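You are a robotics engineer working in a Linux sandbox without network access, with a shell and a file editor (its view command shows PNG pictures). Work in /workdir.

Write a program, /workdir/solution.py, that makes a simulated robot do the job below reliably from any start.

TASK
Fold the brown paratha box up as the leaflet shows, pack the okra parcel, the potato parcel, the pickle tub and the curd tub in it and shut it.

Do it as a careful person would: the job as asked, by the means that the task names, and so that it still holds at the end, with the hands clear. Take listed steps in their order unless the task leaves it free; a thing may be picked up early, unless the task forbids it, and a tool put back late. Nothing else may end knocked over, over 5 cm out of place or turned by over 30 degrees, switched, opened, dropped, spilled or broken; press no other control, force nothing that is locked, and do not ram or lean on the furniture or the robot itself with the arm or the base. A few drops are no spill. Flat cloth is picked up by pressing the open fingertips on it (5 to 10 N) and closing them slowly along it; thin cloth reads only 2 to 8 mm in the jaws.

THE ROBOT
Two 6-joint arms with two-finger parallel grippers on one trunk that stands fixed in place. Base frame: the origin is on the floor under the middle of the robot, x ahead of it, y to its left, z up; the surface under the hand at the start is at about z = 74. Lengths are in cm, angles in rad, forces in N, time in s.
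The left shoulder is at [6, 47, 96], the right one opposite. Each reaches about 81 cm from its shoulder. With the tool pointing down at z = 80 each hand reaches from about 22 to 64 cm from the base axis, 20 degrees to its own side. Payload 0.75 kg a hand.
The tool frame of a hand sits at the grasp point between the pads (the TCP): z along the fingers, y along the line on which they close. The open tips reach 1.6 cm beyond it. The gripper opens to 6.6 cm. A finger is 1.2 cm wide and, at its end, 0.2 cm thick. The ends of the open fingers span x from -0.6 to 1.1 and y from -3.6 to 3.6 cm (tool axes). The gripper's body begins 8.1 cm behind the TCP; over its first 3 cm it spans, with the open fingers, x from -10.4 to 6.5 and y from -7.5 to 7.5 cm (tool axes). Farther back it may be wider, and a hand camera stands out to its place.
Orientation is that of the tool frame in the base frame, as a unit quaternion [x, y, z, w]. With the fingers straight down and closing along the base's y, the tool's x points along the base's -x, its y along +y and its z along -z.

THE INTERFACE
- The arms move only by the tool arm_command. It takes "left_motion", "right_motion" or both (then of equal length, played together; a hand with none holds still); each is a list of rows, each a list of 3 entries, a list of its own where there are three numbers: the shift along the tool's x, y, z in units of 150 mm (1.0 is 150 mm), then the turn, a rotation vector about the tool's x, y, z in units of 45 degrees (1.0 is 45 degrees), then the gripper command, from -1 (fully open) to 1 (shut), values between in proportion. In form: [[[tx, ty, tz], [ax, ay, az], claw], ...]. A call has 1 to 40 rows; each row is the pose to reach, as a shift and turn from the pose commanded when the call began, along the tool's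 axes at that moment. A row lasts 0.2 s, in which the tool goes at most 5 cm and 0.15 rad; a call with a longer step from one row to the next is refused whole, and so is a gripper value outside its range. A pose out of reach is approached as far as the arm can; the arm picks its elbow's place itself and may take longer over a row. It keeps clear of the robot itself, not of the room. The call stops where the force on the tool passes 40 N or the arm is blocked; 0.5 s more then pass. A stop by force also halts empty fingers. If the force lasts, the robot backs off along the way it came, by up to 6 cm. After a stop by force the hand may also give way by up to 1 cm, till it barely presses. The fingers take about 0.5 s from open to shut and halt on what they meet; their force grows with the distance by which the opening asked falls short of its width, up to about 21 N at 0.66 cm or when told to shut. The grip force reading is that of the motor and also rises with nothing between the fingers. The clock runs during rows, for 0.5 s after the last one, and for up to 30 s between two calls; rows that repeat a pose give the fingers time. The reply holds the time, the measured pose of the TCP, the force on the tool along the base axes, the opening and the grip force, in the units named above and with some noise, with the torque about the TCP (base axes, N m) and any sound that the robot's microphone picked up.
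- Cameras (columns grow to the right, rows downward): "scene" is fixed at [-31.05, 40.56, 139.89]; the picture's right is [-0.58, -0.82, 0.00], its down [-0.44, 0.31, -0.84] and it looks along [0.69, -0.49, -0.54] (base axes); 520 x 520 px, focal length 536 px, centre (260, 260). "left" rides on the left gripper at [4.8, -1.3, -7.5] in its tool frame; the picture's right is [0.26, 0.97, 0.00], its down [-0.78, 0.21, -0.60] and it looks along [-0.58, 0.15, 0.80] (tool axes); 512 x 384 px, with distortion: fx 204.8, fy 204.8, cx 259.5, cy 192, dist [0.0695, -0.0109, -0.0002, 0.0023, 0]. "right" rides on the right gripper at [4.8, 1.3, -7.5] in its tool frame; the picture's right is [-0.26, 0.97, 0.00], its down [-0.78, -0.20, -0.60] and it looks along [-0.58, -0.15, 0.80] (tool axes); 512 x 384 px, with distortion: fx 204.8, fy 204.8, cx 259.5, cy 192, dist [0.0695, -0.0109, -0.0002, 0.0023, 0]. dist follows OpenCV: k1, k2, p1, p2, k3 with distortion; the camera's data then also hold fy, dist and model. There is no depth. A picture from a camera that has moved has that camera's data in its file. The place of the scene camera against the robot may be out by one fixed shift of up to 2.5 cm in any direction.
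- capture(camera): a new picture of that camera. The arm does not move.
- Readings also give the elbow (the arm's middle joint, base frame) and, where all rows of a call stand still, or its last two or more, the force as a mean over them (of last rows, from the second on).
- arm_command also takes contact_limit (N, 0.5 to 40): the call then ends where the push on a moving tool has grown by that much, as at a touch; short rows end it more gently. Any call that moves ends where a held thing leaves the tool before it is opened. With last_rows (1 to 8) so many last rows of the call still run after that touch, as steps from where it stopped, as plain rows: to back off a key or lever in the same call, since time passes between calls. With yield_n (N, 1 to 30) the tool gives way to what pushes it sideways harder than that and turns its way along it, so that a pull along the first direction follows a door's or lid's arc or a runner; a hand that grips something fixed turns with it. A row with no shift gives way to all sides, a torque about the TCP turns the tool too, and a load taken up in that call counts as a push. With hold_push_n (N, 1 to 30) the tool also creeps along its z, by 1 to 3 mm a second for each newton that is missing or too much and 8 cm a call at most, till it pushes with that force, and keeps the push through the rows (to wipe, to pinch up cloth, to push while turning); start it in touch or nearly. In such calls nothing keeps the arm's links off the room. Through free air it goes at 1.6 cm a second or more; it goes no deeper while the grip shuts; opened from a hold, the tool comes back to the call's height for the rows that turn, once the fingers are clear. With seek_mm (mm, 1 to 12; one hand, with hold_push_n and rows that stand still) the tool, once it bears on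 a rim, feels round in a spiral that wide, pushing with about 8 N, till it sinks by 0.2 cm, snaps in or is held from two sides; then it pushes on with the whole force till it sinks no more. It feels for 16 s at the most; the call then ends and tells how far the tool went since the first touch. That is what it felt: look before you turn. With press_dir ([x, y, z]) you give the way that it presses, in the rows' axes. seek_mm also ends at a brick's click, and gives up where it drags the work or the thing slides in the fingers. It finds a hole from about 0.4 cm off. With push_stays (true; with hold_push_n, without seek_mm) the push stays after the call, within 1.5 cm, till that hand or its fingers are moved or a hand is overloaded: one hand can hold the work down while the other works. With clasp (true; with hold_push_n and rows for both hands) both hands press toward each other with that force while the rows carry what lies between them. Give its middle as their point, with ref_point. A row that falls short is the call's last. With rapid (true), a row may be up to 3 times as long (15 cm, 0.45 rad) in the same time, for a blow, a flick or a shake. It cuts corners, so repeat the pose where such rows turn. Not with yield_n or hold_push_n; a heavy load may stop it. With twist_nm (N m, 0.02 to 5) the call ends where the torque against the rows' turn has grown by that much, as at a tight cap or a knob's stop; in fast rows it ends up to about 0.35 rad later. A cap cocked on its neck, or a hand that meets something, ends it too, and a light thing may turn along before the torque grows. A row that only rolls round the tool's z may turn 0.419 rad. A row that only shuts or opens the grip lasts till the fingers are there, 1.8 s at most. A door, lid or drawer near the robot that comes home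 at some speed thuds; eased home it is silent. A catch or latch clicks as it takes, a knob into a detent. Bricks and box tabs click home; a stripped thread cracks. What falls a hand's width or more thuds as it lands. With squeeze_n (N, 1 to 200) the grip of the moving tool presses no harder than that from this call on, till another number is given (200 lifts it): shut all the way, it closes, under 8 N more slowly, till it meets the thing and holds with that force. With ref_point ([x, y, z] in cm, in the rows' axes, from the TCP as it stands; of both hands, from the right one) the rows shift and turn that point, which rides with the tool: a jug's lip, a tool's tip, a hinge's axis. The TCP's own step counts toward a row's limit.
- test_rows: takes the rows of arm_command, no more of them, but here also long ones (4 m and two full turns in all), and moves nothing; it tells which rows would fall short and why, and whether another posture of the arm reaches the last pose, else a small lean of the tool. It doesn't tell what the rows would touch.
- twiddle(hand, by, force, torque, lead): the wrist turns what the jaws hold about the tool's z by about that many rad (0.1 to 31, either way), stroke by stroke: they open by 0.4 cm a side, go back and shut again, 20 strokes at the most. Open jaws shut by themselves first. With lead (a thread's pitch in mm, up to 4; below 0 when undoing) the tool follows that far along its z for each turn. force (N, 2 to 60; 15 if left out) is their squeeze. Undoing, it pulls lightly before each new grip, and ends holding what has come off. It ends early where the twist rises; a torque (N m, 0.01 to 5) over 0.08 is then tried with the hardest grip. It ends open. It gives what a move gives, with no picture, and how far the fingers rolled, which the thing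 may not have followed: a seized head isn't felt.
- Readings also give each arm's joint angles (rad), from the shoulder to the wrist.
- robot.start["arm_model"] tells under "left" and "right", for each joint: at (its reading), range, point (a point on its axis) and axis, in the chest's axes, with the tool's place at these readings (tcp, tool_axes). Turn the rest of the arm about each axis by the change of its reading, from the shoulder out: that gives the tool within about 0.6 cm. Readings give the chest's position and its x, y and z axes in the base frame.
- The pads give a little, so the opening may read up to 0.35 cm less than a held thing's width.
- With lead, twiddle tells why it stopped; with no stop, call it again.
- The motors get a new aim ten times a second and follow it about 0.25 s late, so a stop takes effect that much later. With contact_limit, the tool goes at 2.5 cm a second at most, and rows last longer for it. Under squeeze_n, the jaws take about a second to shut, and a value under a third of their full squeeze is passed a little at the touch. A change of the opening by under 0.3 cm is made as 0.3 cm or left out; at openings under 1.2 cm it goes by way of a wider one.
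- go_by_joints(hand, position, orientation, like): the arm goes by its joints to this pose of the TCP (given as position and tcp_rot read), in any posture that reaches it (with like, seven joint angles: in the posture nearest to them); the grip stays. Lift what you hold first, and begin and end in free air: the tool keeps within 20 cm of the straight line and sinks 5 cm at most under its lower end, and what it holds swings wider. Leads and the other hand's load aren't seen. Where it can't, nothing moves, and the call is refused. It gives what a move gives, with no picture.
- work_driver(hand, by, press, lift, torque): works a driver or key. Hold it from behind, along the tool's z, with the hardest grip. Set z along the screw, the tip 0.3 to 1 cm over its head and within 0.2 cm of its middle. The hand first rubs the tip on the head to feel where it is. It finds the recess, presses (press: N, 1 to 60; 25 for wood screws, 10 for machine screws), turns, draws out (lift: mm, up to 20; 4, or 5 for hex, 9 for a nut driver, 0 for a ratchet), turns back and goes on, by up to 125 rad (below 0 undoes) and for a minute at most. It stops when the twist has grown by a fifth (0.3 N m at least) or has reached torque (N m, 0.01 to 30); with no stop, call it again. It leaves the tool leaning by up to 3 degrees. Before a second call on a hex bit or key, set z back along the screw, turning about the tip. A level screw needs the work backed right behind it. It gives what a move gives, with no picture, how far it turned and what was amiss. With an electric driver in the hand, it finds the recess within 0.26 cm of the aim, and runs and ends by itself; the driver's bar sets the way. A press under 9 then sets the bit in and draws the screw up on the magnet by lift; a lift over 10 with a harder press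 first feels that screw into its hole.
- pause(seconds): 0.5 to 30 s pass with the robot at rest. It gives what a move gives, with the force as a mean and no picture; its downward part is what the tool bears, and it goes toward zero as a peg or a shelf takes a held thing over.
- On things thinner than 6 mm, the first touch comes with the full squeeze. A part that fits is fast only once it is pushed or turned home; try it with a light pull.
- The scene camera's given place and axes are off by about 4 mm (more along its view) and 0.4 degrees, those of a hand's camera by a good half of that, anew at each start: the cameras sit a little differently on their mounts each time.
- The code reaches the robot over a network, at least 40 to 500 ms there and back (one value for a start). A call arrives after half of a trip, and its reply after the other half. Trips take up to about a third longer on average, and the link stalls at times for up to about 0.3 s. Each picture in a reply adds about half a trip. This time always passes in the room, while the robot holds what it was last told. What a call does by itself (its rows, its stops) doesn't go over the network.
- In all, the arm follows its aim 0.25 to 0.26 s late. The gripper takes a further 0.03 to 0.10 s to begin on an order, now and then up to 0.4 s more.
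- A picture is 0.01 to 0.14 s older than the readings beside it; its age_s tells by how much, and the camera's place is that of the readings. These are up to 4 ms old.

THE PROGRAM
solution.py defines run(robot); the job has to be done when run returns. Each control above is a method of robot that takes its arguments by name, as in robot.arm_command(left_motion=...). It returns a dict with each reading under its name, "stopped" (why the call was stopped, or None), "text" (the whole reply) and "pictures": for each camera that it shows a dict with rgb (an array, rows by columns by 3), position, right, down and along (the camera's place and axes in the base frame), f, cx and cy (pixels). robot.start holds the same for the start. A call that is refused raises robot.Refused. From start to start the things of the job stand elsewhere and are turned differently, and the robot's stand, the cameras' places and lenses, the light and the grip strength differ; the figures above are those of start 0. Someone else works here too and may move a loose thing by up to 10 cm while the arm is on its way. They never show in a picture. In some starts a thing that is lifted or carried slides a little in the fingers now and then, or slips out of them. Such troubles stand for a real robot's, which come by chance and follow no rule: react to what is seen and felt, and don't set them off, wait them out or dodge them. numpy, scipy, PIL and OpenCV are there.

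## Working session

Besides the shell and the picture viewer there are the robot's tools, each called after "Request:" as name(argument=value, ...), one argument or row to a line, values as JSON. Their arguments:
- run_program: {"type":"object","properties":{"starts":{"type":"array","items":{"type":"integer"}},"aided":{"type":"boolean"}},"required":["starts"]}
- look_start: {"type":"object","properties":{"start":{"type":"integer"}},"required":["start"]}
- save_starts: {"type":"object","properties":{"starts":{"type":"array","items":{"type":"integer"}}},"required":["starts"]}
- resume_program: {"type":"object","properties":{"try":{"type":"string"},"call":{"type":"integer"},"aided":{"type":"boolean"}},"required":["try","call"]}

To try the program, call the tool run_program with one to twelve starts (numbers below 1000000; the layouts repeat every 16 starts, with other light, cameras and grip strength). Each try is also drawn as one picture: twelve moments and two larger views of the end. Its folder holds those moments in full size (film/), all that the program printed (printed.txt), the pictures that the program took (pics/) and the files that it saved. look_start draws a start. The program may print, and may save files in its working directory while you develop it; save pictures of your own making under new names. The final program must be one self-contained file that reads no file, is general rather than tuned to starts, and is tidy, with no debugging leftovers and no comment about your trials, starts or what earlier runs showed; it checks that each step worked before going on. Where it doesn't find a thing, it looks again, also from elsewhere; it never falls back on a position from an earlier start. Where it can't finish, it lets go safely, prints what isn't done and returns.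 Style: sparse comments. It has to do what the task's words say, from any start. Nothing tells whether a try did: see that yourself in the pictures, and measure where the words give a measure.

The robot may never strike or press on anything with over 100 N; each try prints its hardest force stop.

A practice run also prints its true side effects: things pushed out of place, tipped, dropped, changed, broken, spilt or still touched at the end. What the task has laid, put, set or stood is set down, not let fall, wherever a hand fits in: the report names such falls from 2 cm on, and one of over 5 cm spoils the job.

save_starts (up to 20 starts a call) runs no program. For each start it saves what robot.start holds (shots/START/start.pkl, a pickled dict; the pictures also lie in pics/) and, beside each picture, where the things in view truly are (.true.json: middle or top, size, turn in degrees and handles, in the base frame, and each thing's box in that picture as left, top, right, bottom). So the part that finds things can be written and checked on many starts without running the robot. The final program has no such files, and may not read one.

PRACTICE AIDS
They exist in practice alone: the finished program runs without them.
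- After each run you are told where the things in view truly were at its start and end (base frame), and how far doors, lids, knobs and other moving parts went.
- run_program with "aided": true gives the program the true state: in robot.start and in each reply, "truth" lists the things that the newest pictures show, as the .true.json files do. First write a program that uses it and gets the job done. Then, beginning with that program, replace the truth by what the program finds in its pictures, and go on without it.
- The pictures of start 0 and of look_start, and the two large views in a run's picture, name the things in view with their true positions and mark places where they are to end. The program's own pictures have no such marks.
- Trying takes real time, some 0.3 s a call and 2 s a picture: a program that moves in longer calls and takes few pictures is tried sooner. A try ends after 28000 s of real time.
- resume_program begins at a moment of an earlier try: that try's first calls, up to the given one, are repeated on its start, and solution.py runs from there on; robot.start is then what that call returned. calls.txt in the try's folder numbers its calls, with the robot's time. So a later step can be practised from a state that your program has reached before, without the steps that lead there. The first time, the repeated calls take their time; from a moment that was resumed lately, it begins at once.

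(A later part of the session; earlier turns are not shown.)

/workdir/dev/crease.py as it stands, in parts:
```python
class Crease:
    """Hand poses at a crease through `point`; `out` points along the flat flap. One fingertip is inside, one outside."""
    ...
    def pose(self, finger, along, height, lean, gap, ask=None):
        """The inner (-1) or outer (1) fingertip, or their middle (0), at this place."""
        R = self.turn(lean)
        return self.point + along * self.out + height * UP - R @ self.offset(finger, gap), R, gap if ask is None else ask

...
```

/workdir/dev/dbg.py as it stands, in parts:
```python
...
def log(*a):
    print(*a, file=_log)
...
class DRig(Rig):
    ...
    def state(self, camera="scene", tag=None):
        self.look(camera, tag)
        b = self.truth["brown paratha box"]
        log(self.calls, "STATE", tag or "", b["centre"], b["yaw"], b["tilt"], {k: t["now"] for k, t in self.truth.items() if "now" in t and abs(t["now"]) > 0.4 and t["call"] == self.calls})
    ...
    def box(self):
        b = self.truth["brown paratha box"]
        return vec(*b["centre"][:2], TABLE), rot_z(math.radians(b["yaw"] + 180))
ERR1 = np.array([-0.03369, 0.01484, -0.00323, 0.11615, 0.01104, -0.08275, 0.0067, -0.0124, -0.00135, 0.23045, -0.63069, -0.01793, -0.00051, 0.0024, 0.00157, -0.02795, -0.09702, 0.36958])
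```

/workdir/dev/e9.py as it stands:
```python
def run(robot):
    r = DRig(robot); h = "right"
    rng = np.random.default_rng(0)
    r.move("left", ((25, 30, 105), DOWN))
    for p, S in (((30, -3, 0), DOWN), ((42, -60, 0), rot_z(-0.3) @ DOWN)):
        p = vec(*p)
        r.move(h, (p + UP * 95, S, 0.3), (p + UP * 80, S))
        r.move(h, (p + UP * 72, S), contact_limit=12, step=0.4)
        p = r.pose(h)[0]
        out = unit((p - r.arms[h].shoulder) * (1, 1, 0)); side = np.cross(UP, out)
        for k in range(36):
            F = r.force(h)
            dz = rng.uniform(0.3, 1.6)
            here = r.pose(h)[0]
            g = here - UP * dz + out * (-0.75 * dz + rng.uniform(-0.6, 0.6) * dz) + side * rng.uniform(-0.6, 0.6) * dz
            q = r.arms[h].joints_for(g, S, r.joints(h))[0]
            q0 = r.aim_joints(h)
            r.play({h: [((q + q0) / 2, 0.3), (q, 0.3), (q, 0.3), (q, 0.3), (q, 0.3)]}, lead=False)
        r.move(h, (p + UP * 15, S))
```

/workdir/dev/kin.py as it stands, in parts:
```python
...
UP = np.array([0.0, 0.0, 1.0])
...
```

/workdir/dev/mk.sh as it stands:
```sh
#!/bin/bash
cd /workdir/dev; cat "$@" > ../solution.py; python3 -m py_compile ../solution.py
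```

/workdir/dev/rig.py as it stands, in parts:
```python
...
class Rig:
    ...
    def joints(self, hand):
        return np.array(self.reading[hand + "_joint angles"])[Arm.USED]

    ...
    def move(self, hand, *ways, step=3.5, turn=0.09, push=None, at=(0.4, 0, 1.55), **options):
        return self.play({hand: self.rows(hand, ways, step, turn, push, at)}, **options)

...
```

```bash
cd /workdir; cat dev/kin.py dev/rig.py dev/crease.py dev/dbg.py dev/e10.py
```

```text
import math

import cv2
import numpy as np
from scipy.ndimage import gaussian_filter1d, map_coordinates
from scipy.optimize import least_squares
from scipy.spatial.transform import Rotation

HANDS = ("left", "right")
UP = np.array([0.0, 0.0, 1.0])
TABLE = 74.0
TIP = 1.6
FULL_GAP = 6.6


def vec(*v):
    return np.array(v, float)


def unit(v):
    v = np.asarray(v, float)
    return v / np.linalg.norm(v)


def rot(v):
    return cv2.Rodrigues(np.asarray(v, float).reshape(3, 1))[0]


def rotvec(R):
    return Rotation.from_matrix(R).as_rotvec()


def rot_z(a):
    c, s = math.cos(a), math.sin(a)
    return np.array([[c, -s, 0], [s, c, 0], [0, 0, 1.0]])


def rot_y(a):
    c, s = math.cos(a), math.sin(a)
    return np.array([[c, 0, s], [0, 1.0, 0], [-s, 0, c]])


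def wrap(a):
    return (a + math.pi) % (2 * math.pi) - math.pi


def axes(z, y):
    """Tool orientation with the fingers along z, closing as nearly as possible along y."""
    z = unit(z)
    y = unit(np.asarray(y, float) - z * np.dot(y, z))
    return np.column_stack([np.cross(y, z), y, z])


DOWN = axes(-UP, (0, 1, 0))


class Arm:
    """Kinematics of one arm; `error` holds joint offsets, base turn and shift, camera turn and shift."""

    USED = [0, 1, 3, 4, 5, 6]
    STIFFNESS = np.array([7000.0, 30000.0, 20000.0, 12000.0, 16000.0, 3000.0])

    def __init__(self, hand, start):
        model = start["arm_model"][hand]
        points = np.array(model["point"])
        self.sign = -1.0 if hand == "left" else 1.0
        self.shoulder = points[1] + np.round(start["chest position"], 1)
        self.upper = np.linalg.norm(points[3] - points[1])
        self.fore = np.linalg.norm(points[5] - points[3])
        self.hand = np.linalg.norm(np.array(model["tcp"]) - points[5])
        elbow = points[3] - points[1]
        heading = self.sign * model["at"][0]
        reach = elbow[0] * math.cos(heading) + elbow[1] * math.sin(heading)
        self.crank = math.atan2(reach, elbow[2]) - model["at"][1]
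        self.range = np.array(model["range"])[self.USED]
        self.error = np.zeros(18)

    def links(self, q):
        turn = rot_z(self.sign * q[0])
        elbow = self.shoulder + turn @ rot_y(q[1] + self.crank)[:, 2] * self.upper
        fore = turn @ rot_y(q[1] + q[2])
        wrist = elbow + fore[:, 2] * self.fore
        R = fore @ rot_z(self.sign * q[3]) @ rot_y(q[4]) @ rot_z(self.sign * q[5])
        return elbow, wrist, wrist + R[:, 2] * self.hand, R

    def forward(self, q):
        return self.links(q)[2:]

    def inverse(self, p, R, near=None):
        """Joint angles with the elbow up, and how far the pose lies beyond the reach."""
        d = p - R[:, 2] * self.hand - self.shoulder
        heading, flat, far = math.atan2(d[1], d[0]), math.hypot(d[0], d[1]), np.linalg.norm(d)
        beyond = far - (self.upper + self.fore)
        far = min(far, self.upper + self.fore - 1e-6)
        slope = math.atan2(flat, d[2])
        inner = [math.acos(np.clip((a * a + far * far - b * b) / (2 * a * far), -1, 1))
                 for a, b in ((self.upper, self.fore), (self.fore, self.upper))]
        lift, fore = slope - inner[0] - self.crank, slope + inner[1]
        W = (rot_z(heading) @ rot_y(fore)).T @ R
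        roll, bend = math.atan2(W[1, 2], W[0, 2]), math.acos(np.clip(W[2, 2], -1, 1))
        spin = math.atan2(W[2, 1], -W[2, 0])
        q = vec(self.sign * heading, lift, fore - lift, self.sign * roll, bend, self.sign * spin)
        if near is not None:
            flipped = np.r_[q[:3], q[3] + math.pi, -bend, q[5] + math.pi]
            options = [near + wrap(o - near) for o in (q, flipped)]
            q = min(options, key=lambda o: np.abs(o - near).sum())
        return q, beyond

    def give(self, q, force, at):
        """How far the soft joints must be driven past q to push with this force at a point of the tool."""
        p, R = self.forward(q)
        moved = [self.forward(q + d) for d in 1e-5 * np.eye(6)]
        return np.array([force @ (p1 - p + (R1 - R) @ at) for p1, R1 in moved]) / 1e-5 / self.STIFFNESS

    def true_pose(self, q, error=None):
        e = self.error if error is None else error
        p, R = self.forward(q + e[:6])
        base = rot(e[6:9])
        return self.shoulder + base @ (p - self.shoulder) + e[9:12], base @ R

    def joints_for(self, p, R, near=None):
        e = self.error
        base = rot(e[6:9])
        q, beyond = self.inverse(self.shoulder + base.T @ (p - e[9:12] - self.shoulder), base.T @ R,
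                                 None if near is None else near + e[:6])
        return q - e[:6], beyond

    def corrected(self, q, p, R, error=None):
        """The true place of a frame on the gripper that reads as (p, R) at joint angles q."""
        p0, R0 = self.forward(q)
        p1, R1 = self.true_pose(q, error)
        return p1 + R1 @ R0.T @ (p - p0), R1 @ R0.T @ R

    def camera(self, q, p, R, error=None):
        e = self.error if error is None else error
        p, R = self.corrected(q, p, R, e)
        return p + R @ e[15:18], R @ rot(e[12:15])


class Trouble(Exception):
    """A step of the job did not work."""


class Rig:
    """Moves the hands along paths given as true poses in the base frame."""

    FRICTION = np.array([0.004, 0.010, 0.008, 0.009, 0.011, 0.011])

    def __init__(self, robot):
        self.robot = robot
        self.reading = robot.start
        self.arms = {h: Arm(h, robot.start) for h in HANDS}
        self.aim = {h: self.read_pose(h) for h in HANDS}
        self.opening = {h: self.gap(h) for h in HANDS}
        self.lead = {h: np.zeros(6) for h in HANDS}
        self.load = {h: np.zeros(6) for h in HANDS}

    def joints(self, hand):
        return np.array(self.reading[hand + "_joint angles"])[Arm.USED]

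    def read_pose(self, hand):
        return np.array(self.reading[hand + "_position"]), self.arms[hand].forward(self.joints(hand))[1]

    def pose(self, hand):
        return self.arms[hand].corrected(self.joints(hand), *self.read_pose(hand))

    def gap(self, hand):
        return self.reading[hand + "_finger_gap"]

    def force(self, hand):
        return np.array(self.reading[hand + "_ft_force"])

    def aim_joints(self, hand):
        return self.arms[hand].inverse(*self.aim[hand], self.joints(hand))[0] - self.lead[hand] - self.load[hand]

    def goal(self, hand):
        return self.arms[hand].true_pose(self.aim_joints(hand))

    def look(self, camera):
        picture = dict(self.robot.capture(camera=camera)["pictures"][camera])
        picture["camera"] = camera
        if camera in HANDS:
            picture["joints"], picture["gap"] = self.joints(camera), self.gap(camera)
        return picture

    def rows(self, hand, ways, step, turn, push=None, at=(0.4, 0, 1.55)):
        """Joint angles, openings and loads, row by row, through (position, orientation[, opening]) waypoints."""
        arm, q, gap = self.arms[hand], self.aim_joints(hand), self.opening[hand]
        p, R = self.goal(hand)
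        load = self.load[hand]
        out = []
        for way in ways:
            p1, R1 = np.asarray(way[0], float), way[1]
            gap1 = way[2] if len(way) > 2 else gap
            w = rotvec(R.T @ R1)
            n = max(1, math.ceil(max(np.linalg.norm(p1 - p) / step, np.linalg.norm(w) / turn) - 1e-6))
            for k in range(1, n + 1):
                q = arm.joints_for(p + (p1 - p) * k / n, R @ rot(w * k / n), q)[0]
                wanted = np.zeros(6) if push is None else arm.give(q, push, np.asarray(at, float))
                load = load + (wanted - load) / (n - k + 1 if way is ways[0] else 1)
                out.append((q, gap + (gap1 - gap) * k / n, load))
            p, R, gap = p1, R1, gap1
        return out

    def play(self, rows, lead=True, **options):
        n = max(len(r) for r in rows.values())
        for first in range(0, n, 40):
            motions, ends = {}, {}
            for hand, mine in rows.items():
                p0, R0 = self.aim[hand]
                last = self.aim_joints(hand) + self.load[hand]
                motions[hand + "_motion"] = []
                for k in range(first, min(n, first + 40)):
                    q, gap, self.load[hand] = mine[min(k, len(mine) - 1)]
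                    q = q + self.load[hand]
                    self.lead[hand] = np.clip(self.lead[hand] + 2 * lead * (q - last), -self.FRICTION, self.FRICTION)
                    last = q
                    p, R = ends[hand] = self.arms[hand].forward(q + self.lead[hand])
                    claw = 1.0 if gap <= 0 else float(np.clip((3.3 - gap) / 3.39, -1, 1))
                    motions[hand + "_motion"].append([(R0.T @ (p - p0) / 15).tolist(),
                                                      (rotvec(R0.T @ R) * 4 / math.pi).tolist(), claw])
                    self.opening[hand] = gap
            self.reading = self.robot.arm_command(**motions, **options)
            self.aim.update(ends)
            self.note(rows)
            short = [h for h in rows if self.reading["stopped"] or h + " hand out of reach" in self.reading["text"]]
            for hand in short:
                self.aim[hand], self.lead[hand], self.load[hand] = self.read_pose(hand), np.zeros(6), np.zeros(6)
            if short:
                return False
        return True

    def note(self, rows):
        pass

    def move(self, hand, *ways, step=3.5, turn=0.09, push=None, at=(0.4, 0, 1.55), **options):
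        return self.play({hand: self.rows(hand, ways, step, turn, push, at)}, **options)

    def grip(self, hand, gap, **options):
        return self.play({hand: [(self.aim_joints(hand), gap, self.load[hand])] * 3}, **options)

    def settle(self, hand, p, R, within=0.1, tries=3):
        """Works off what friction and sag leave between the hand and its target."""
        target = self.arms[hand].joints_for(p, R, self.joints(hand))[0]
        for _ in range(tries):
            lack = np.clip(target - self.joints(hand), -0.02, 0.02)
            here, turned = self.pose(hand)
            if np.linalg.norm(here - p) + 10 * np.linalg.norm(rotvec(turned.T @ R)) < 2 * within:
                break
            self.play({hand: [(self.aim_joints(hand) + 0.8 * lack, self.opening[hand], self.load[hand])]}, lead=False)



class Crease:
    """Hand poses at a crease through `point`; `out` points along the flat flap. One fingertip is inside, one outside."""

    def __init__(self, rig, hand, point, out, side):
        self.rig, self.hand, self.point, self.out, self.side = rig, hand, point, out, side

    def turn(self, lean):
        return rot(np.cross(self.out, UP) * math.radians(lean)) @ axes(-UP, -self.side * self.out)

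    def offset(self, finger, gap):
        return vec(0.4, -finger * self.side * gap / 2, 1.55)

    def pose(self, finger, along, height, lean, gap, ask=None):
        """The inner (-1) or outer (1) fingertip, or their middle (0), at this place."""
        R = self.turn(lean)
        return self.point + along * self.out + height * UP - R @ self.offset(finger, gap), R, gap if ask is None else ask

    def tip(self, finger):
        p, R = self.rig.pose(self.hand)
        d = p + R @ self.offset(finger, self.rig.gap(self.hand)) - self.point
        return d @ self.out, d[2]

    def lean(self):
        return math.degrees(math.asin(self.rig.pose(self.hand)[1][:, 2] @ self.out))

import pickle, os
np.set_printoptions(precision=2, suppress=True, linewidth=200)
_log = open("log.txt", "w", buffering=1)
def log(*a):
    print(*a, file=_log)
_STD = ("stops so far", "time", "left_", "right_", "left j", "right j", "chest")
class DRig(Rig):
    calls = 0
    def __init__(self, robot):
        self.truth = {}
        self.trace = []
        outer = self
        class Spy:
            start = robot.start
            Refused = robot.Refused
            def __getattr__(s, name):
                def call(**kw):
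                    r = getattr(robot, name)(**kw)
                    outer.calls += 1
                    for t in r.get("truth") or []:
                        outer.truth[t["name"].replace("brown paratha box ", "")] = dict(t, call=outer.calls)
                    return r
                return call
        for t in robot.start.get("truth") or []:
            self.truth[t["name"].replace("brown paratha box ", "")] = dict(t, call=0)
        super().__init__(Spy())
    def note(self, rows):
        extra = [l for l in self.reading["text"].split("\n") if not l.startswith(_STD)]
        for h in rows:
            p, R = self.pose(h); g, G = self.goal(h)
            log(self.calls, "t%.1f" % self.reading["time"], h[0], len(rows[h]), "at", p, "err", p - g, np.degrees(rotvec(R @ G.T)).round(1), "F", self.force(h), "gap", self.gap(h), self.reading[h + "_finger_force"], *extra, self.brief())
            self.trace.append(dict(call=self.calls, hand=h, cmd=self.aim_joints(h) + self.lead[h] + self.load[h], loads=dict(self.load), lead=self.lead[h].copy(), q=self.joints(h), force=self.force(h), torque=np.array(self.reading[h + "_torque"]), aim=dict(self.aim), leads=dict(self.lead), opening=dict(self.opening)))
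        pickle.dump(self.trace, open("trace.pkl", "wb"))
    def look(self, camera, tag=None):
        pic = super().look(camera)
        pickle.dump(dict(pic=pic, truth=self.truth, error={h: a.error for h, a in self.arms.items()}, reading={k: v for k, v in self.reading.items() if k != "pictures"}), open("p%03d%s.pkl" % (self.calls, "_" + tag if tag else ""), "wb"))
        return pic
    def state(self, camera="scene", tag=None):
        self.look(camera, tag)
        b = self.truth["brown paratha box"]
        log(self.calls, "STATE", tag or "", b["centre"], b["yaw"], b["tilt"], {k: t["now"] for k, t in self.truth.items() if "now" in t and abs(t["now"]) > 0.4 and t["call"] == self.calls})
    def brief(self):
        b = self.truth.get("brown paratha box")
        if not b: return ""
        short = lambda k: "".join(w[0] for w in k.split())
        return "| %s %s %s " % (b["centre"], b["yaw"], b["tilt"]) + " ".join("%s=%.0f" % (short(k), t["now"]) for k, t in sorted(self.truth.items()) if "now" in t and abs(t["now"]) > 0.9 and t["call"] == self.calls)
    def box(self):
        b = self.truth["brown paratha box"]
        return vec(*b["centre"][:2], TABLE), rot_z(math.radians(b["yaw"] + 180))
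ERR1 = np.array([-0.03369, 0.01484, -0.00323, 0.11615, 0.01104, -0.08275, 0.0067, -0.0124, -0.00135, 0.23045, -0.63069, -0.01793, -0.00051, 0.0024, 0.00157, -0.02795, -0.09702, 0.36958])
def run(robot):
    r = DRig(robot); h = "right"
    r.arms[h].error = ERR1
    r.move("left", ((25, 30, 105), DOWN))
    r.look("scene")
    c, B = r.box()
    n = B[:, 0]
    k = Crease(r, h, c + 9.6 * n - 4 * B[:, 1], n, 1)
    W = 5.19; g = 6.4
    def T():
        c1, B1 = r.box(); off = (k.point - (c1 + 9.6 * B1[:, 0] - 4 * B1[:, 1])) @ n
        log("T", r.calls, vec(*k.tip(-1)) + (off, 0), vec(*k.tip(1)) + (off, 0), "lean %.1f" % k.lean(), "gap", r.gap(h), r.reading[h + "_finger_force"], "flap", r.truth["left side"]["now"], c1[:2], r.force(h), "off %.2f" % off)
    r.move(h, k.pose(1, W + 0.6, 3, -6, g), k.pose(1, W + 0.6, 0.6, -6, g), squeeze_n=200)
    r.move(h, k.pose(1, W + 0.6, -0.1, -6, g), step=0.4)
    r.move(h, k.pose(1, W - 0.6, -0.1, -6, g), step=0.4); T()
    k.point = k.point + (k.tip(1)[0] - W - 0.05) * n
    r.move(h, k.pose(1, W, 0, -2.2, g), step=0.25, turn=0.04, push=-5 * UP)
    r.move(h, k.pose(1, W, 0, -2.2, g), k.pose(1, W, 0, -2.2, g), push=-22 * UP, at=k.offset(-1, 2)); T()
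    want = -24 * UP - 4 * n
    def stroke(leans, ask, sq):
        push = want - 3 * UP
        r.grip(h, ask, squeeze_n=11); T()
        for i, a in enumerate(leans):
            if i: push += 0.4 * (want + r.force(h))
            r.move(h, k.pose(-1, k.tip(-1)[0], 0.17, a, r.gap(h), ask), turn=0.05, squeeze_n=sq, push=push, at=k.offset(-1, r.gap(h))); T()
    def back(gap):
        d = k.tip(-1)[0]
        r.move(h, k.pose(-1, d, 0.17, k.lean(), min(6.6, r.gap(h) + 1.5)), k.pose(-1, d, 0.17, -0.5, min(6.6, r.gap(h) + 1.5)), push=-12 * UP, at=k.offset(-1, 6.5), squeeze_n=200); T()
        th = math.radians(r.truth["left side"]["now"])
        gap = min(6.6, -d + W * math.cos(th) + 0.3)
        r.move(h, k.pose(-1, d, 0.17, -0.5, gap), k.pose(-1, d, 0.17, -0.5, gap), push=-22 * UP, at=k.offset(-1, gap)); T()
        return gap
    stroke((0, 8, 19), g - 1.1, 13)
    g = back(6.6)
    stroke((2, 14, 26, 36, 46), g - 2.0, 13)
    g = back(6.6)
    stroke((2, 14, 26, 36, 46), g - 2.0, 13)
    g = back(6.6)
    for i in range(12):
        gap = r.gap(h)
        r.move(h, k.pose(-1, k.tip(-1)[0], 0.17, 2, max(gap - 0.6, 0.2), max(gap - 1.3, 0)), k.pose(-1, k.tip(-1)[0], 0.17, 2, max(gap - 0.6, 0.2), max(gap - 1.3, 0)), squeeze_n=200, push=-20 * UP, at=k.offset(-1, gap)); T()
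        if r.gap(h) < 0.6: break
    r.state("scene")
    k.point = k.point + (k.tip(-1)[0] + 0.1) * n
    def held(a):
        R = k.turn(a)
        return k.point + 0.1 * UP - R[:, 2] * 0.3 - R @ k.offset(0, 0), R, 0
    for a in (k.lean(), 30, 48):
        r.move(h, held(a), push=-3 * UP); T()
    r.state("scene")
    r.move(h, held(0)); T()
    r.move(h, (*held(0)[:2], 3.0)); T()
    p, S = r.pose(h)
    r.move(h, (p + UP * 8, S, 3))
    r.state("scene")
    c, B = r.box()
    k.point = c + 9.6 * B[:, 0] - 4 * B[:, 1]
```

```bash
cd /workdir; tail -22 runs/023_start1/log.txt | cut -c1-330; cat dev/geo.py; cat dev/bundle.py
```

```text
38 t72.3 r 2 at [ 43.13 -32.37  76.36] err [0.25 0.25 0.6 ] [ 0.3 -1.  -0.4] F [ 1.  -0.1 26.6] gap 3.14 32.9 | [31.0, -30.4, 74.1] -174.0 0 ls=40
T 38 [0.77 0.73] [3.91 0.9 ] lean 3.1 gap 3.14 32.9 flap 40.0 [ 31.  -30.4] [ 1.  -0.1 26.6] off 1.29
39 t73.4 r 2 at [ 43.13 -32.37  76.36] err [0.25 0.25 0.6 ] [ 0.3 -1.  -0.4] F [ 0.6  0.3 26. ] gap 3.14 32.5 | [31.0, -30.4, 74.1] -174.0 0 ls=40
T 39 [0.77 0.73] [3.91 0.9 ] lean 3.1 gap 3.14 32.5 flap 40.0 [ 31.  -30.4] [ 0.6  0.3 26. ] off 1.29
40 t74.5 r 2 at [ 43.13 -32.37  76.36] err [0.25 0.25 0.6 ] [ 0.3 -1.  -0.4] F [ 1.5 -0.9 27.4] gap 3.14 33.4 | [31.0, -30.4, 74.1] -174.0 0 ls=40
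T 40 [0.77 0.73] [3.91 0.9 ] lean 3.1 gap 3.14 33.4 flap 40.0 [ 31.  -30.4] [ 1.5 -0.9 27.4] off 1.29
41 t75.6 r 2 at [ 43.13 -32.37  76.37] err [0.25 0.25 0.61] [ 0.3 -1.  -0.4] F [ 1.5 -0.6 26.9] gap 3.14 32.8 | [31.0, -30.4, 74.1] -174.0 0 ls=40
T 41 [0.77 0.74] [3.91 0.91] lean 3.1 gap 3.14 32.8 flap 40.1 [ 31.  -30.4] [ 1.5 -0.6 26.9] off 1.29
42 STATE  [31.0, -30.4, 74.1] -174.0 0 {'left side': 40.1}
43 t77.4 r 1 at [ 41.84 -32.42  76.85] err [0.16 0.34 0.9 ] [ 0.4 -1.  -0.2] F [-3.6 -1.  12.3] gap 0.29 8.7 | [31.9, -30.3, 74.1] -174.0 0 ls=87
T 43 [0.03 1.29] [0.32 1.31] lean 4.1 gap 0.29 8.7 flap 86.8 [ 31.9 -30.3] [-3.6 -1.  12.3] off -0.03
44 t79.1 r 6 at [ 41.15 -32.44  76.07] err [0.29 0.4  0.37] [-0.2  7.4  0.1] F [0.5 1.1 5.2] gap 0.26 6.4 right hand out of reach, approached as far as the arm can: row 5 (row 5: the arm can't take that pose from this posture; short by 0.4 cm and 0.035 rad) | [32.0, -30.3, 74.1] -174.0 0 ls=106
T 44 [-0.25  0.59] [-0.01  0.69] lean 22.6 gap 0.26 6.4 flap 106.2 [ 32.  -30.3] [0.5 1.1 5.2] off -0.13
45 t80.0 r 5 at [ 41.09 -32.46  76.02] err [0.68 0.43 0.68] [-1.9 23.6 -0.1] F [1.3 1.1 3.6] gap 0.26 6.2 right hand out of reach, approached as far as the arm can: row 1 (row 1: the arm can't take that pose from this posture; short by 0.8 cm and 0.052 rad) | [32.0, -30.3, 74.1] -174.0 0 ls=108
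T 45 [-0.27  0.55] [-0.03  0.66] lean 24.4 gap 0.26 6.2 flap 108.1 [ 32.  -30.3] [1.3 1.1 3.6] off -0.13
46 STATE  [32.0, -30.3, 74.1] -174.0 0 {'left side': 108.1}
47 t82.1 r 5 at [ 41.68 -32.48  76.02] err [-0.1   0.26  0.07] [ 0.3 -0.2  0.7] F [-0.1  1.3  6.2] gap 0.19 4.2 | [31.7, -30.5, 74.1] -173.0 0 ls=90
T 47 [-0.04  0.47] [0.15 0.47] lean 0.2 gap 0.19 4.2 flap 89.6 [ 31.7 -30.5] [-0.1  1.3  6.2] off 0.12
48 t83.2 r 1 at [ 41.44 -32.77  75.72] err [-0.34 -0.03 -0.23] [0.1 0.8 0.9] F [-2.  -1.2  2.6] gap 2.98 0.0 | [31.5, -30.7, 74.1] -173.0 0 ls=69
T 48 [-1.5   0.19] [1.47 0.15] lean -0.8 gap 2.98 0.0 flap 68.7 [ 31.5 -30.7] [-2.  -1.2  2.6] off 0.34
49 t84.4 r 3 at [ 40.84 -32.9   83.1 ] err [-0.6  -0.13 -0.62] [-0.3  1.3  0.9] F [-0.5  0.4 -4. ] gap 2.98 0.0 | [29.9, -31.0, 74.1] -173.0 0 ls=57
50 STATE  [29.9, -31.0, 74.1] -173.0 0 {'left side': 57.1}
import numpy as np, cv2, pickle, json, glob, math
from scipy.spatial.transform import Rotation as Rot
from scipy.optimize import least_squares
np.set_printoptions(precision=2, suppress=True, linewidth=160)
def rv(v): return Rot.from_rotvec(v).as_matrix()
def logr(R): return Rot.from_matrix(R).as_rotvec()
def camRp(pic):
    R=np.array([pic['right'],pic['down'],pic['along']],float).T
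    u,_,vt=np.linalg.svd(R)
    return u@vt, np.array(pic['position'],float)
def proj(pic,P,R=None,p=None):
    if R is None: R,p=camRp(pic)
    Q=(np.asarray(P,float)-p)@R
    x=Q[...,0]/Q[...,2]; y=Q[...,1]/Q[...,2]
    if 'dist' in pic:
        k1,k2,p1,p2,k3=pic['dist']; r2=x*x+y*y; r2=np.minimum(r2,4); g=1+k1*r2+k2*r2**2+k3*r2**3
        x,y=x*g+2*p1*x*y+p2*(r2+2*x*x), y*g+p1*(r2+2*y*y)+2*p2*x*y
    uv=np.stack([pic['f']*x+pic['cx'],pic.get('fy',pic['f'])*y+pic['cy']],-1)
    uv[Q[...,2]<0.1]=-1e4
    return uv
def truth(i):
    T={}
    for f in glob.glob(f'/workdir/shots/{i}/pics/*.true.json'):
        for t in json.load(open(f))['things']: T[t['name']]=t
    return T
def boxpose(T):
    b=T['brown paratha box']; return np.array(b['centre']), rv([0,0,math.radians(b['yaw']+180)])
def rect(pic,c,B,R=None,p=None,s=16,xr=(-18,18),yr=(-44,24)):
    # image: columns = -Y.. (front on the left), rows = X far on top
    Y,X=np.meshgrid(np.arange(yr[1],yr[0],-1/s),np.arange(xr[1],xr[0],-1/s))
    P=c+np.stack([X,Y,0*X+0.1],-1)@B.T
    uv=proj(pic,P,R,p).astype(np.float32)
    return cv2.remap(pic['rgb'],uv[...,0],uv[...,1],cv2.INTER_CUBIC)[:,:,::-1].copy()
def grid(im,s=16,xr=(-18,18),yr=(-44,24)):
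    for y in range(-40,24,5):
        u=int(round((yr[1]-y)*s)); im[::6,u]=(255,255,0); cv2.putText(im,str(y),(u+2,12),0,0.4,(255,255,0),1)
    for x in range(-15,16,5):
        v=int(round((xr[1]-x)*s)); im[v,::6]=(255,255,0); cv2.putText(im,str(x),(2,v-2),0,0.4,(255,255,0),1)
    return im
from geo import *
from scipy.ndimage import map_coordinates, gaussian_filter, gaussian_filter1d
P0=dict(sx=14.8,ey=15.6,ecx=13.7,ecy=13.8,ex=9.75,eh=9.7,iy=20.6,ix=9.1,ty=20.85,t0=3.6,t1=7.1,ly=-15.3,lx=9.3,fx=13.7,fy0=-20.6,fy1=-32.2,fy2=-34.1,lf=-34.4,gx0=9.0,gx1=7.7,gy=-38.9,sy=9.6,s0=3.55,s1=7.15,wy=15.38,bey=-15.6,a1x=10.6,a1y=-16.0,a2x=12.1,a2y=-17.7,slit=9.65,bslit=9.65)
def edges(p):
    g=type('G',(),p)
    E=[]
    for s in (1,-1):
        def add(k,*pts):
            pts=[(s*x,y) for x,y in pts]
            for a,b in zip(pts,pts[1:]): E.append((k,a,b) if s>0 else (k,b,a))
        # counter-clockwise: card on the left
        add('cut',(0,g.gy),(g.gx1,g.gy),(g.gx0,g.lf))
        add('cut',(g.lx,g.fy2),(g.fx,g.fy1),(g.fx,g.fy0))
        add('cut',(g.a2x,g.a2y),(g.a1x,g.a1y))
        add('cut',(11.5,g.bey),(g.ecx,g.bey),(g.sx,-g.ecy),(g.sx,0),(g.sx,g.ecy),(g.ecx,g.ey),(g.ex,g.ey))
        add('cut',(g.ix,15.9),(g.ix,g.iy),(g.t1+.2,g.iy))
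        add('cut',(g.t1-.2,g.ty),(g.t0+.2,g.ty))
        add('cut',(g.t0-.2,g.iy),(0,g.iy))
        add('crease',(9.6,-9),(9.6,0),(9.6,9))
        add('crease',(0,-9.95),(9,-9.95))
        add('crease',(0,9.95),(3,9.95))
        add('crease',(0,g.wy),(9,g.wy))
        add('crease',(0,g.ly),(9,g.ly))
        add('crease',(0,g.lf),(8.5,g.lf))
        add('crease',(g.lx,-17),(g.lx,-33))
        add('crease',(10.3,g.eh),(14.5,g.eh))
        add('crease',(10.3,-g.eh),(14.5,-g.eh))
        add('slit',(g.s0+.3,g.sy),(g.s1-.3,g.sy))
        add('slit',(g.slit,10.3),(g.slit,15))
        add('slit',(g.bslit,-10.3),(g.bslit,-15))
    return E
N=[max(2,int(np.hypot(a[0]-b[0],a[1]-b[1])/0.5)) for k,a,b in edges(P0)]
def samples(p):
    P=[];T=[];K=[]
    for (k,a,b),n in zip(edges(p),N):
        a=np.array(a);b=np.array(b)
        t=(np.arange(n)+.5)/n*0.9+0.05
        P.append(a+t[:,None]*(b-a)); T+=[(b-a)/np.linalg.norm(b-a)]*n; K+=[k]*n
    P=np.vstack(P);T=np.array(T)
    return np.c_[P,0*P[:,0]+0.1],np.c_[T,0*T[:,0]],np.array(K)
def measure(pic,R,p,par,w):
    P,T,K=samples(par)
    uv=proj(pic,P,R,p); out=np.cross(T,[0,0,1])
    t=proj(pic,P+0.05*T,R,p)-uv; t/=np.linalg.norm(t,axis=1)[:,None]+1e-9
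    n=np.c_[t[:,1],-t[:,0]]; n*=np.sign(np.sum(n*(proj(pic,P+0.05*out,R,p)-uv),1))[:,None]
    im=pic['rgb'].astype(float); h,wd=im.shape[:2]
    s=np.arange(-w-4,w+4.01,.25)
    prof=0
    for o in (-1,0,1):
        q=uv[:,None]+s[None,:,None]*n[:,None]+o*t[:,None]
        prof=prof+np.stack([map_coordinates(im[...,c],[q[...,1],q[...,0]],order=1,mode='nearest') for c in range(3)],-1)/3
    red=prof[...,0]-prof[...,2]; lum=prof.mean(-1)
    card=(red>0.3*prof[...,0])&(prof[...,0]>60)
    sc=-gaussian_filter1d(prof[...,0],3,axis=1,order=1)*4
    sc2=gaussian_filter1d(lum,6,axis=1,order=2)*16*10
    S=np.where((K=='cut')[:,None],sc*(np.roll(card,12,1)&~np.roll(card,-12,1)&(np.roll(lum,-12,1)>42)),sc2*(np.roll(card,15,1)&np.roll(card,-15,1)))
    S[:,:16]=0;S[:,-16:]=0
    j=S.argmax(1); ok=(S.max(1)>5)&(uv[:,0]>5)&(uv[:,0]<wd-5)&(uv[:,1]>5)&(uv[:,1]<h-5)
    return uv+s[j][:,None]*n,n,ok
def fit(pic,R,p,par,ws=(25,25,18,12,8,5,3,2)):
    P,T,K=samples(par)
    for w in ws:
        q,n,ok=measure(pic,R,p,par,w)
        if w>10: ok&=K=='cut'
        def res(x): return np.r_[np.sum((proj(pic,P[ok],rv(x[:3])@R,p+x[3:])-q[ok])*n[ok],1),x[:3]*3*w,x[3:]*.05*w]
        r=least_squares(res,np.zeros(6),loss='cauchy',f_scale=max(.5,w/4))
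        R=rv(r.x[:3])@R;p=p+r.x[3:]
    return R,p,np.median(np.abs(r.fun)),ok.sum()
if __name__=='__main__':
    c,B=boxpose(truth(1)); V=[]
    for a in ['a0','a3','a4','a5','a6','a7','a8']:
        d=pickle.load(open(f'../runs/003_start1/{a}.pkl','rb')); pic=d['pic']
        R0,p0=camRp(pic); R,p,m,n=fit(pic,B.T@R0,B.T@(p0-c),P0)
        Rw,pw=B@R,B@p+c; E=Rw@R0.T
        tcp=p0+R0@np.array([0,-.5,8.98])
        print(a,'rot',np.degrees(logr(E)),'cam',pw-p0,'tcp',pw+E@(tcp-p0)-tcp,'%.2f'%m,n)
        V.append([pic,R,p])
    for i in (2,3,4,6,8,13,15):
        pic=pickle.load(open(f'../shots/{i}/start.pkl','rb'))['pictures']['scene']; c,B=boxpose(truth(i))
        R0,p0=camRp(pic); R,p,m,n=fit(pic,B.T@R0,B.T@(p0-c),P0)
        print(i,'rot',np.degrees(logr(B@R@R0.T)),'cam',B@p+c-p0,'%.2f'%m,n)
        if m<.6: V.append([pic,R,p])
    par=dict(P0); keys=list(par)
    for it in range(3):
        M=[measure(pic,R,p,par,2.5) for pic,R,p in V]
        def res(x):
            P,T,K=samples({k:par[k]+x[i] for i,k in enumerate(keys)}); o=[x[:len(keys)]*2]
            for j,((pic,R,p),(q,n,ok)) in enumerate(zip(V,M)):
                y=x[len(keys)+6*j:][:6]
                o.append(np.sum((proj(pic,P[ok],rv(y[:3])@R,p+y[3:])-q[ok])*n[ok],1))
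            return np.concatenate(o)
        r=least_squares(res,np.zeros(len(keys)+6*len(V)),loss='cauchy',f_scale=.5,max_nfev=15)
        par={k:par[k]+r.x[i] for i,k in enumerate(keys)}
        for j,v in enumerate(V):
            y=r.x[len(keys)+6*j:][:6]; v[1]=rv(y[:3])@v[1]; v[2]=v[2]+y[3:]
        print(np.median(np.abs(r.fun)),{k:round(float(v),2) for k,v in par.items()})
    ims=[]
    for j in (4,3):
        pic,R,p=V[j]; yr=(-42,-8) if j==3 else (-10,24)
        im=rect(pic,np.zeros(3),np.eye(3),R,p,s=22,xr=(-16,16),yr=yr)
        for q in samples(par)[0]: cv2.circle(im,(int((yr[1]-q[1])*22+.5),int((16-q[0])*22+.5)),0,(255,0,0),1)
        ims.append(im)
    cv2.imwrite('../v/m.png',np.hstack(ims))
```

View /workdir/v/leaf13.png

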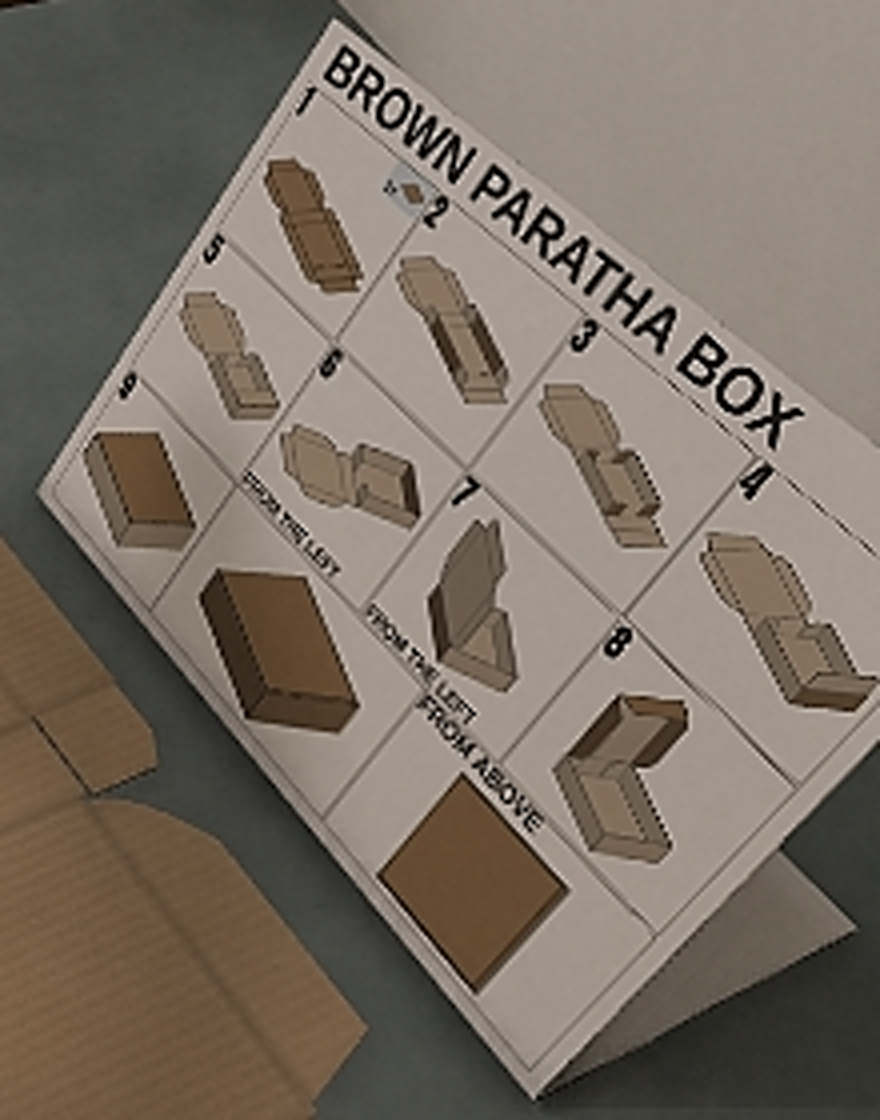

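View /workdir/runs/023_start1/film.png

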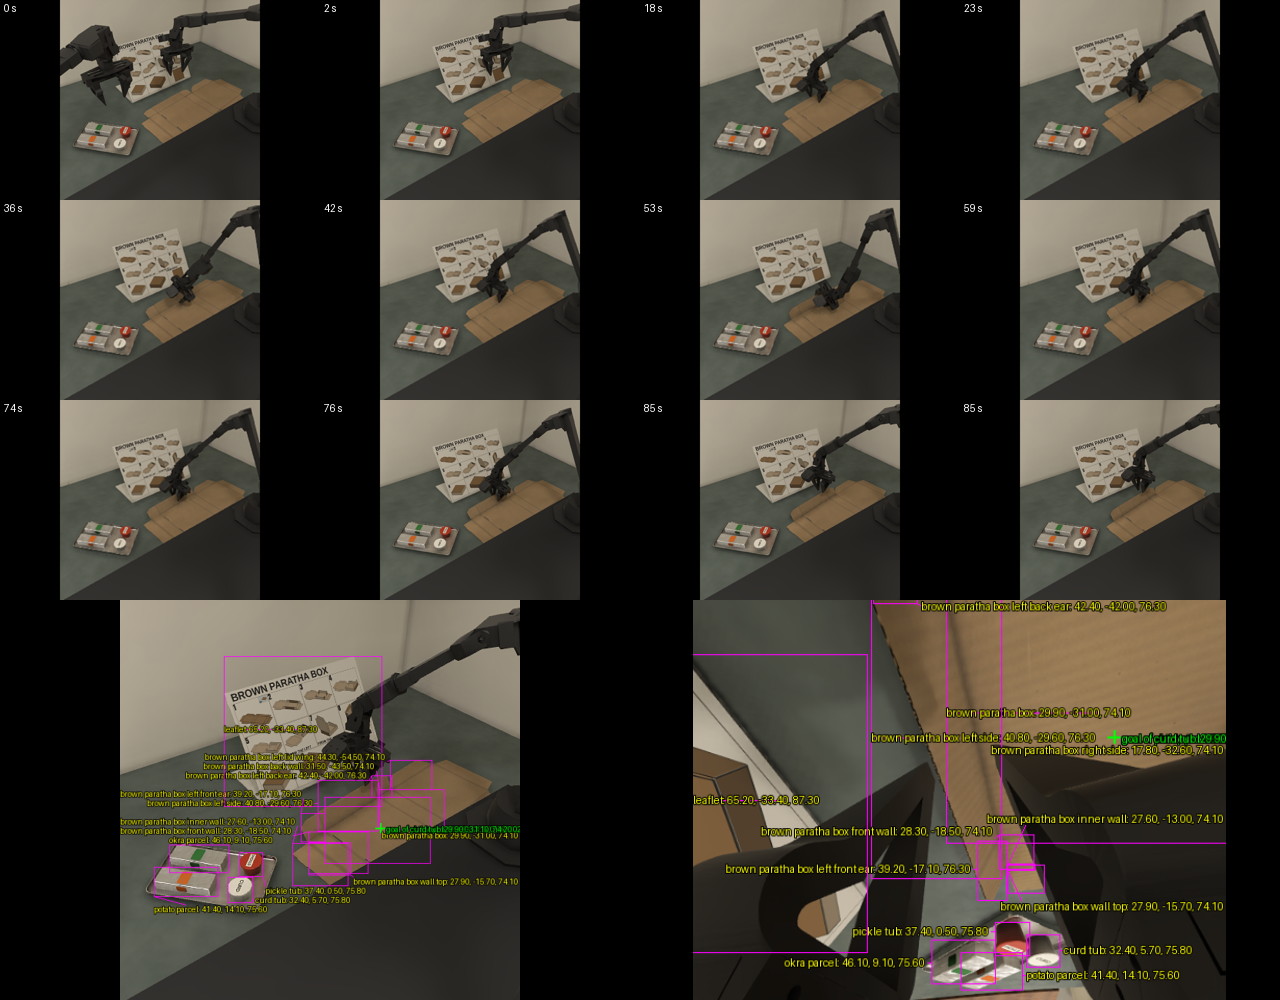

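```bash
cd /workdir; grep -l trace.pkl dev/*.py; grep -n -A8 "trace.pkl" dev/e9.py dev/e8.py dev/e7.py dev/e6.py | head -60; tail -5 runs/023_start1/calls.txt; python - <<'EOF'
import pickle,numpy as np
np.set_printoptions(precision=2,suppress=True)
t=pickle.load(open('runs/023_start1/trace.pkl','rb'))
for e in t[-8:]: print(e['call'],e['q'],e['cmd'])
EOF
cat dev/fing.py | head -40; cat dev/lg.sh; cat dev/mont.py
```

```text
dev/dbg.py
dev/t2.py
dev/t3.py
46 80.2 s capture
47 82.1 s arm_command
48 83.2 s arm_command
49 84.4 s arm_command
50 84.6 s capture
40 [ 0.43  0.5   1.95 -0.14  0.63 -1.17] [ 0.43  0.54  1.97 -0.14  0.63 -1.17]
41 [ 0.43  0.5   1.95 -0.14  0.63 -1.17] [ 0.43  0.54  1.97 -0.14  0.63 -1.17]
43 [ 0.45  0.46  2.01 -0.15  0.59 -1.15] [ 0.44  0.48  2.02 -0.15  0.58 -1.15]
44 [ 0.52  0.4   2.27 -1.06  0.15 -0.2 ] [ 0.55  0.42  2.38 -2.25  0.23  1.01]
45 [ 0.52  0.4   2.29 -1.38  0.14  0.13] [ 0.64  0.56  2.52 -2.73  0.75  1.6 ]
47 [ 0.44  0.5   1.97 -0.11  0.66 -1.2 ] [ 0.43  0.52  1.95 -0.11  0.68 -1.21]
48 [ 0.43  0.51  1.97 -0.11  0.67 -1.22] [ 0.43  0.52  1.95 -0.11  0.68 -1.21]
49 [ 0.43  0.33  1.94 -0.1   0.89 -1.23] [ 0.43  0.31  1.92 -0.1   0.9  -1.23]
exec(open('kin.py').read())
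import pickle
from geo import camRp, proj
np.set_printoptions(precision=2,suppress=True,linewidth=160)
s=pickle.load(open('../shots/1/start.pkl','rb')); a=Arm('right',s)
a.error=np.array([-0.03369, 0.01484, -0.00323, 0.11615, 0.01104, -0.08275, 0.0067, -0.0124, -0.00135, 0.23045, -0.63069, -0.01793, -0.00051, 0.0024, 0.00157, -0.02795, -0.09702, 0.36958])
ims=[]
for j in (0,1,2,3):
    d=pickle.load(open(f'../runs/004_start1/g{j}.pkl','rb')); pic=d['pic']; q=np.array(d['rep']['right_joint angles'])[a.USED]; gap=d['rep']['right_finger_gap']
    R0,p0=camRp(pic); pc,Rc=a.camera(q,p0,R0); pt,Rt=a.true_pose(q)
    Rm=Rt.T@Rc; pm=Rt.T@(pc-pt)
    if j==0: print(pm,Rm.T, pic['f'])
    im=cv2.resize((255*(pic['rgb'][:,:,::-1]/255.)**.55).astype(np.uint8),None,fx=3,fy=3,interpolation=cv2.INTER_CUBIC)
    for sg in (1,-1):
        for P in [(x,sg*(gap/2+t),1.6) for x in (-.6,.6) for t in (0,.2)]:
            u=proj(pic,np.array([P]),Rm,pm)[0]; cv2.circle(im,tuple(int(v*3+1.5) for v in u),1,(0,0,255),-1)
        for z in (0,-2,-4):
            u=proj(pic,np.array([(0,sg*gap/2,z)]),Rm,pm)[0]; cv2.circle(im,tuple(int(v*3+1.5) for v in u),2,(0,255,0),-1)
    ims.append(im[330:800,400:1150])
cv2.imwrite('../v/m.png',np.vstack([np.hstack(ims[:2]),np.hstack(ims[2:])]))
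F={'A':[(6.59,-1,168,163),(6.59,1,591,55),(4.99,-1,215,152),(4.99,1,534,70),(3.3,-1,265,139),(3.3,1,475,85),(1.6,-1,316,126),(1.6,1,420,100)],
'B':[(6.59,-1,195,213),(6.59,1,594,118),(4.99,-1,239,203),(4.99,1,539,130),(3.3,-1,287,191),(3.3,1,486,144),(1.6,-1,337,180)],
'hole':[(6.59,-1,142,265),(6.59,1,648,150),(4.99,-1,196,253),(4.99,1,585,168),(3.3,-1,250,241),(3.3,1,517,182)]}
for k,v in F.items():
    r=least_squares(lambda x:np.concatenate([proj(pic,np.array([[x[0],s*(g/2+x[1])+x[3],x[2]]]),Rm,pm)[0]-((X+398.5)/3,(Y+328.5)/3) for g,s,X,Y in v]),[0,0,1.6,0]); print(k,r.x,np.abs(r.fun).max())
#!/bin/bash
d=$(ls -d /workdir/runs/*/ | tail -${2:-1} | head -1); echo $d
sed -e 's/  */ /g' -e 's/\[ /[/g' -e 's/ \]/]/g' $d/log.txt | grep -E "${1:-.}" | cut -c1-${W:-220}
#!/usr/bin/env python3
"""mont.py out cols scale files... (png or pkl); env ROT=1 rotates hand pictures"""
import sys, cv2, pickle, os, numpy as np
out, cols, sc = sys.argv[1], int(sys.argv[2]), float(sys.argv[3])
ims=[]
for f in sys.argv[4:]:
    im = pickle.load(open(f,'rb'))['pic']['rgb'][:,:,::-1].copy() if f.endswith('.pkl') else cv2.imread(f)
    if os.environ.get('ROT') and im.shape[0]==384: im=im[::-1,::-1].copy()
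    if os.environ.get('CROP'):
        x0,y0,x1,y1=map(int,os.environ['CROP'].split(','))
        im=im[y0:y1,x0:x1].copy()
    im=cv2.resize(im,None,fx=sc,fy=sc,interpolation=cv2.INTER_CUBIC if sc>1 else cv2.INTER_AREA)
    cv2.putText(im,os.path.basename(f)[:-4],(3,13),cv2.FONT_HERSHEY_SIMPLEX,0.45,(0,255,255),1)
    ims.append(im)
h=max(i.shape[0] for i in ims); w=max(i.shape[1] for i in ims)
rows=(len(ims)+cols-1)//cols
W=np.zeros((rows*h,cols*w,3),np.uint8)
for k,i in enumerate(ims): W[k//cols*h:k//cols*h+i.shape[0],k%cols*w:k%cols*w+i.shape[1]]=i
cv2.imwrite(out,W)
```

```bash
cd /workdir; cat >> dev/dbg.py <<'EOF'
def resumed(robot, run, start=1):
    """A DRig that carries on where that run's trace stood at this time."""
    s0 = pickle.load(open("/workdir/shots/%d/start.pkl" % (start % 16), "rb"))
    log("resume keys", [k for k in robot.start if k not in s0], [k for k in s0 if k not in robot.start])
    class Shim:
        start = dict(s0, **robot.start)
        Refused = robot.Refused
        def __getattr__(s, n): return getattr(robot, n)
    r = DRig(Shim())
    trace = pickle.load(open("/workdir/runs/%s/trace.pkl" % run, "rb"))
    e = min(trace, key=lambda e: np.abs(e["q"] - r.joints(e["hand"])).sum() - 1e-5 * e["call"])
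    r.aim, r.lead, r.load, r.opening, r.calls = e["aim"], e["leads"], e["loads"], e["opening"], e["call"]
    r.trace = [t for t in trace if t["call"] <= e["call"]]
    log("resumed at", e["call"])
    return r
EOF
cat > dev/e11.py <<'EOF'
def run(robot):
    r = resumed(robot, "023_start1"); h = "right"
    r.arms[h].error = ERR1
    r.state("scene")
    c, B = r.box()
    n = B[:, 0]
    k = Crease(r, h, c + 9.6 * n - 4 * B[:, 1], n, 1)
    r.move(h, k.pose(-1, -1.8, 7, 0, 4.2))
    r.move(h, k.pose(-1, -1.8, 3.5, 0, 4.2))
    r.move(h, k.pose(-1, -1.8, 1.5, 0, 5.2), step=0.5, push=-8 * UP)
    r.move(h, k.pose(-1, -1.8, 0.2, 0, 6.2), step=0.5, push=-20 * UP)
    r.move(h, k.pose(-1, -1.8, 0.2, 0, 6.2), step=0.5, push=-28 * UP)
    r.state("scene")
    r.move(h, k.pose(-1, -1.8, 8, 0, 4.2), step=0.7)
    r.state("scene")
EOF
cd dev; ./mk.sh kin.py rig.py crease.py dbg.py e11.py
```

```text
(no output)
```

Request:
resume_program(
  try="023_start1",
  call=49,
  aided=true,
)

```text
start 1: the program ran to its end; ended at 95 s after 9 calls; force stops 2, the hardest at 40 N; side effects: none; picture: runs/024_start1/film.png
truly, at the start (base frame, cm): brown paratha box middle [32.5, -30.1, 74.1], turned -174.0 degrees; okra parcel middle [46.1, 9.1, 75.6], turned 133.0 degrees; brown paratha box inside top [32.5, -30.2, 74.2], turned -174.0 degrees; potato parcel middle [41.4, 14.1, 75.6], turned 135.0 degrees; pickle tub middle [37.4, 0.5, 75.8], turned 134.0 degrees; curd tub middle [32.4, 5.7, 75.8], turned 134.0 degrees; brown paratha box left side middle [44.7, -28.9, 74.1], turned to 0.0 degrees (shut 90.0, open 0.0); brown paratha box front wall middle [31.2, -17.6, 74.1], turned to -0.0 degrees (shut 90.0, open 0.0); brown paratha box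 left front ear middle [43.3, -16.3, 74.1], turned to -0.0 degrees (shut 90.0, open 0.0); brown paratha box wall top middle [30.9, -14.8, 74.1], turned to -0.0 degrees (shut 90.0, open 0.0); brown paratha box inner wall middle [30.6, -12.0, 74.1], turned to -0.0 degrees (shut 90.0, open 0.0); brown paratha box back wall middle [33.8, -42.6, 74.1], turned to -0.0 degrees (shut 90.0, open 0.0); brown paratha box right side middle [20.4, -31.4, 74.1], turned to 0.0 degrees (shut 90.0, open 0.0); brown paratha box left back ear middle [45.9, -41.3, 74.1], turned to 0.0 degrees (shut 90.0, open 0.0); order tray middle [40.3, 8.3, 74.6], turned 134.0 degrees; leaflet middle [65.2, -33.4, 87.3], turned -88.0 degrees
truly, at the end (base frame, cm): brown paratha box middle [30.9, -30.6, 74.1], turned -174.0 degrees; okra parcel middle [46.1, 9.1, 75.6], turned 133.0 degrees; brown paratha box inside top [30.9, -30.8, 74.2], turned -174.0 degrees; potato parcel middle [41.4, 14.1, 75.6], turned 135.0 degrees; pickle tub middle [37.4, 0.5, 75.8], turned 134.0 degrees; curd tub middle [32.4, 5.7, 75.8], turned 134.0 degrees; brown paratha box left side middle [42.9, -29.3, 74.9], turned to 18.1 degrees (shut 90.0, open 0.0); brown paratha box left back ear middle [44.2, -41.8, 75.0], turned to 1.3 degrees (shut 90.0, open 0.0); brown paratha box back wall middle [32.2, -43.1, 74.1], turned to -0.0 degrees (shut 90.0, open 0.0); brown paratha box left front ear middle [41.5, -16.8, 74.9], turned to 0.1 degrees (shut 90.0, open 0.0); brown paratha box front wall middle [29.5, -18.1, 74.1], turned to 0.0 degrees (shut 90.0, open 0.0); brown paratha box wall top middle [29.2, -15.3, 74.1], turned to -0.0 degrees (shut 90.0, open 0.0); brown paratha box right side middle [18.7, -32.0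, 74.1], turned to 0.2 degrees (shut 90.0, open 0.0); brown paratha box left lid wing middle [44.9, -54.4, 74.1], turned to 0.3 degrees (shut 90.0, open 0.0); leaflet middle [65.2, -33.4, 87.3], turned -88.0 degrees; brown paratha box lid middle [33.6, -55.3, 74.1], turned to 0.0 degrees (shut 90.0, open 0.0)
truly, parts that move: brown paratha box left side turns from 90 (shut) to 0 (open) degrees: 0 at the start, 0 to 108.1 on the way, 18.1 at the end; brown paratha box front wall turns from 90 (shut) to 0 (open) degrees: -0 at the start, -0 to 0.4 on the way, 0 at the end; brown paratha box left front ear turns from 90 (shut) to 0 (open) degrees: -0 at the start, -0.1 to 0.1 on the way, 0.1 at the end; brown paratha box wall top turns from 90 (shut) to 0 (open) degrees: -0 at the start, -0.1 to -0 on the way, -0 at the end; brown paratha box inner wall turns from 90 (shut) to 0 (open) degrees: -0 at the start, -0.1 to -0 on the way, -0 at the end; brown paratha box back wall turns from 90 (shut) to 0 (open) degrees: -0 at the start, -0.1 to 0.3 on the way, -0 at the end; brown paratha box right side turns from 90 (shut) to 0 (open) degrees: 0 at the start, 0 to 0.2 on the way, 0.2 at the end; brown paratha box left back ear turns from 90 (shut) to 0 (open) degrees: 0 at the start, 0 to 1.3 on the way, 1.3 at the end
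```

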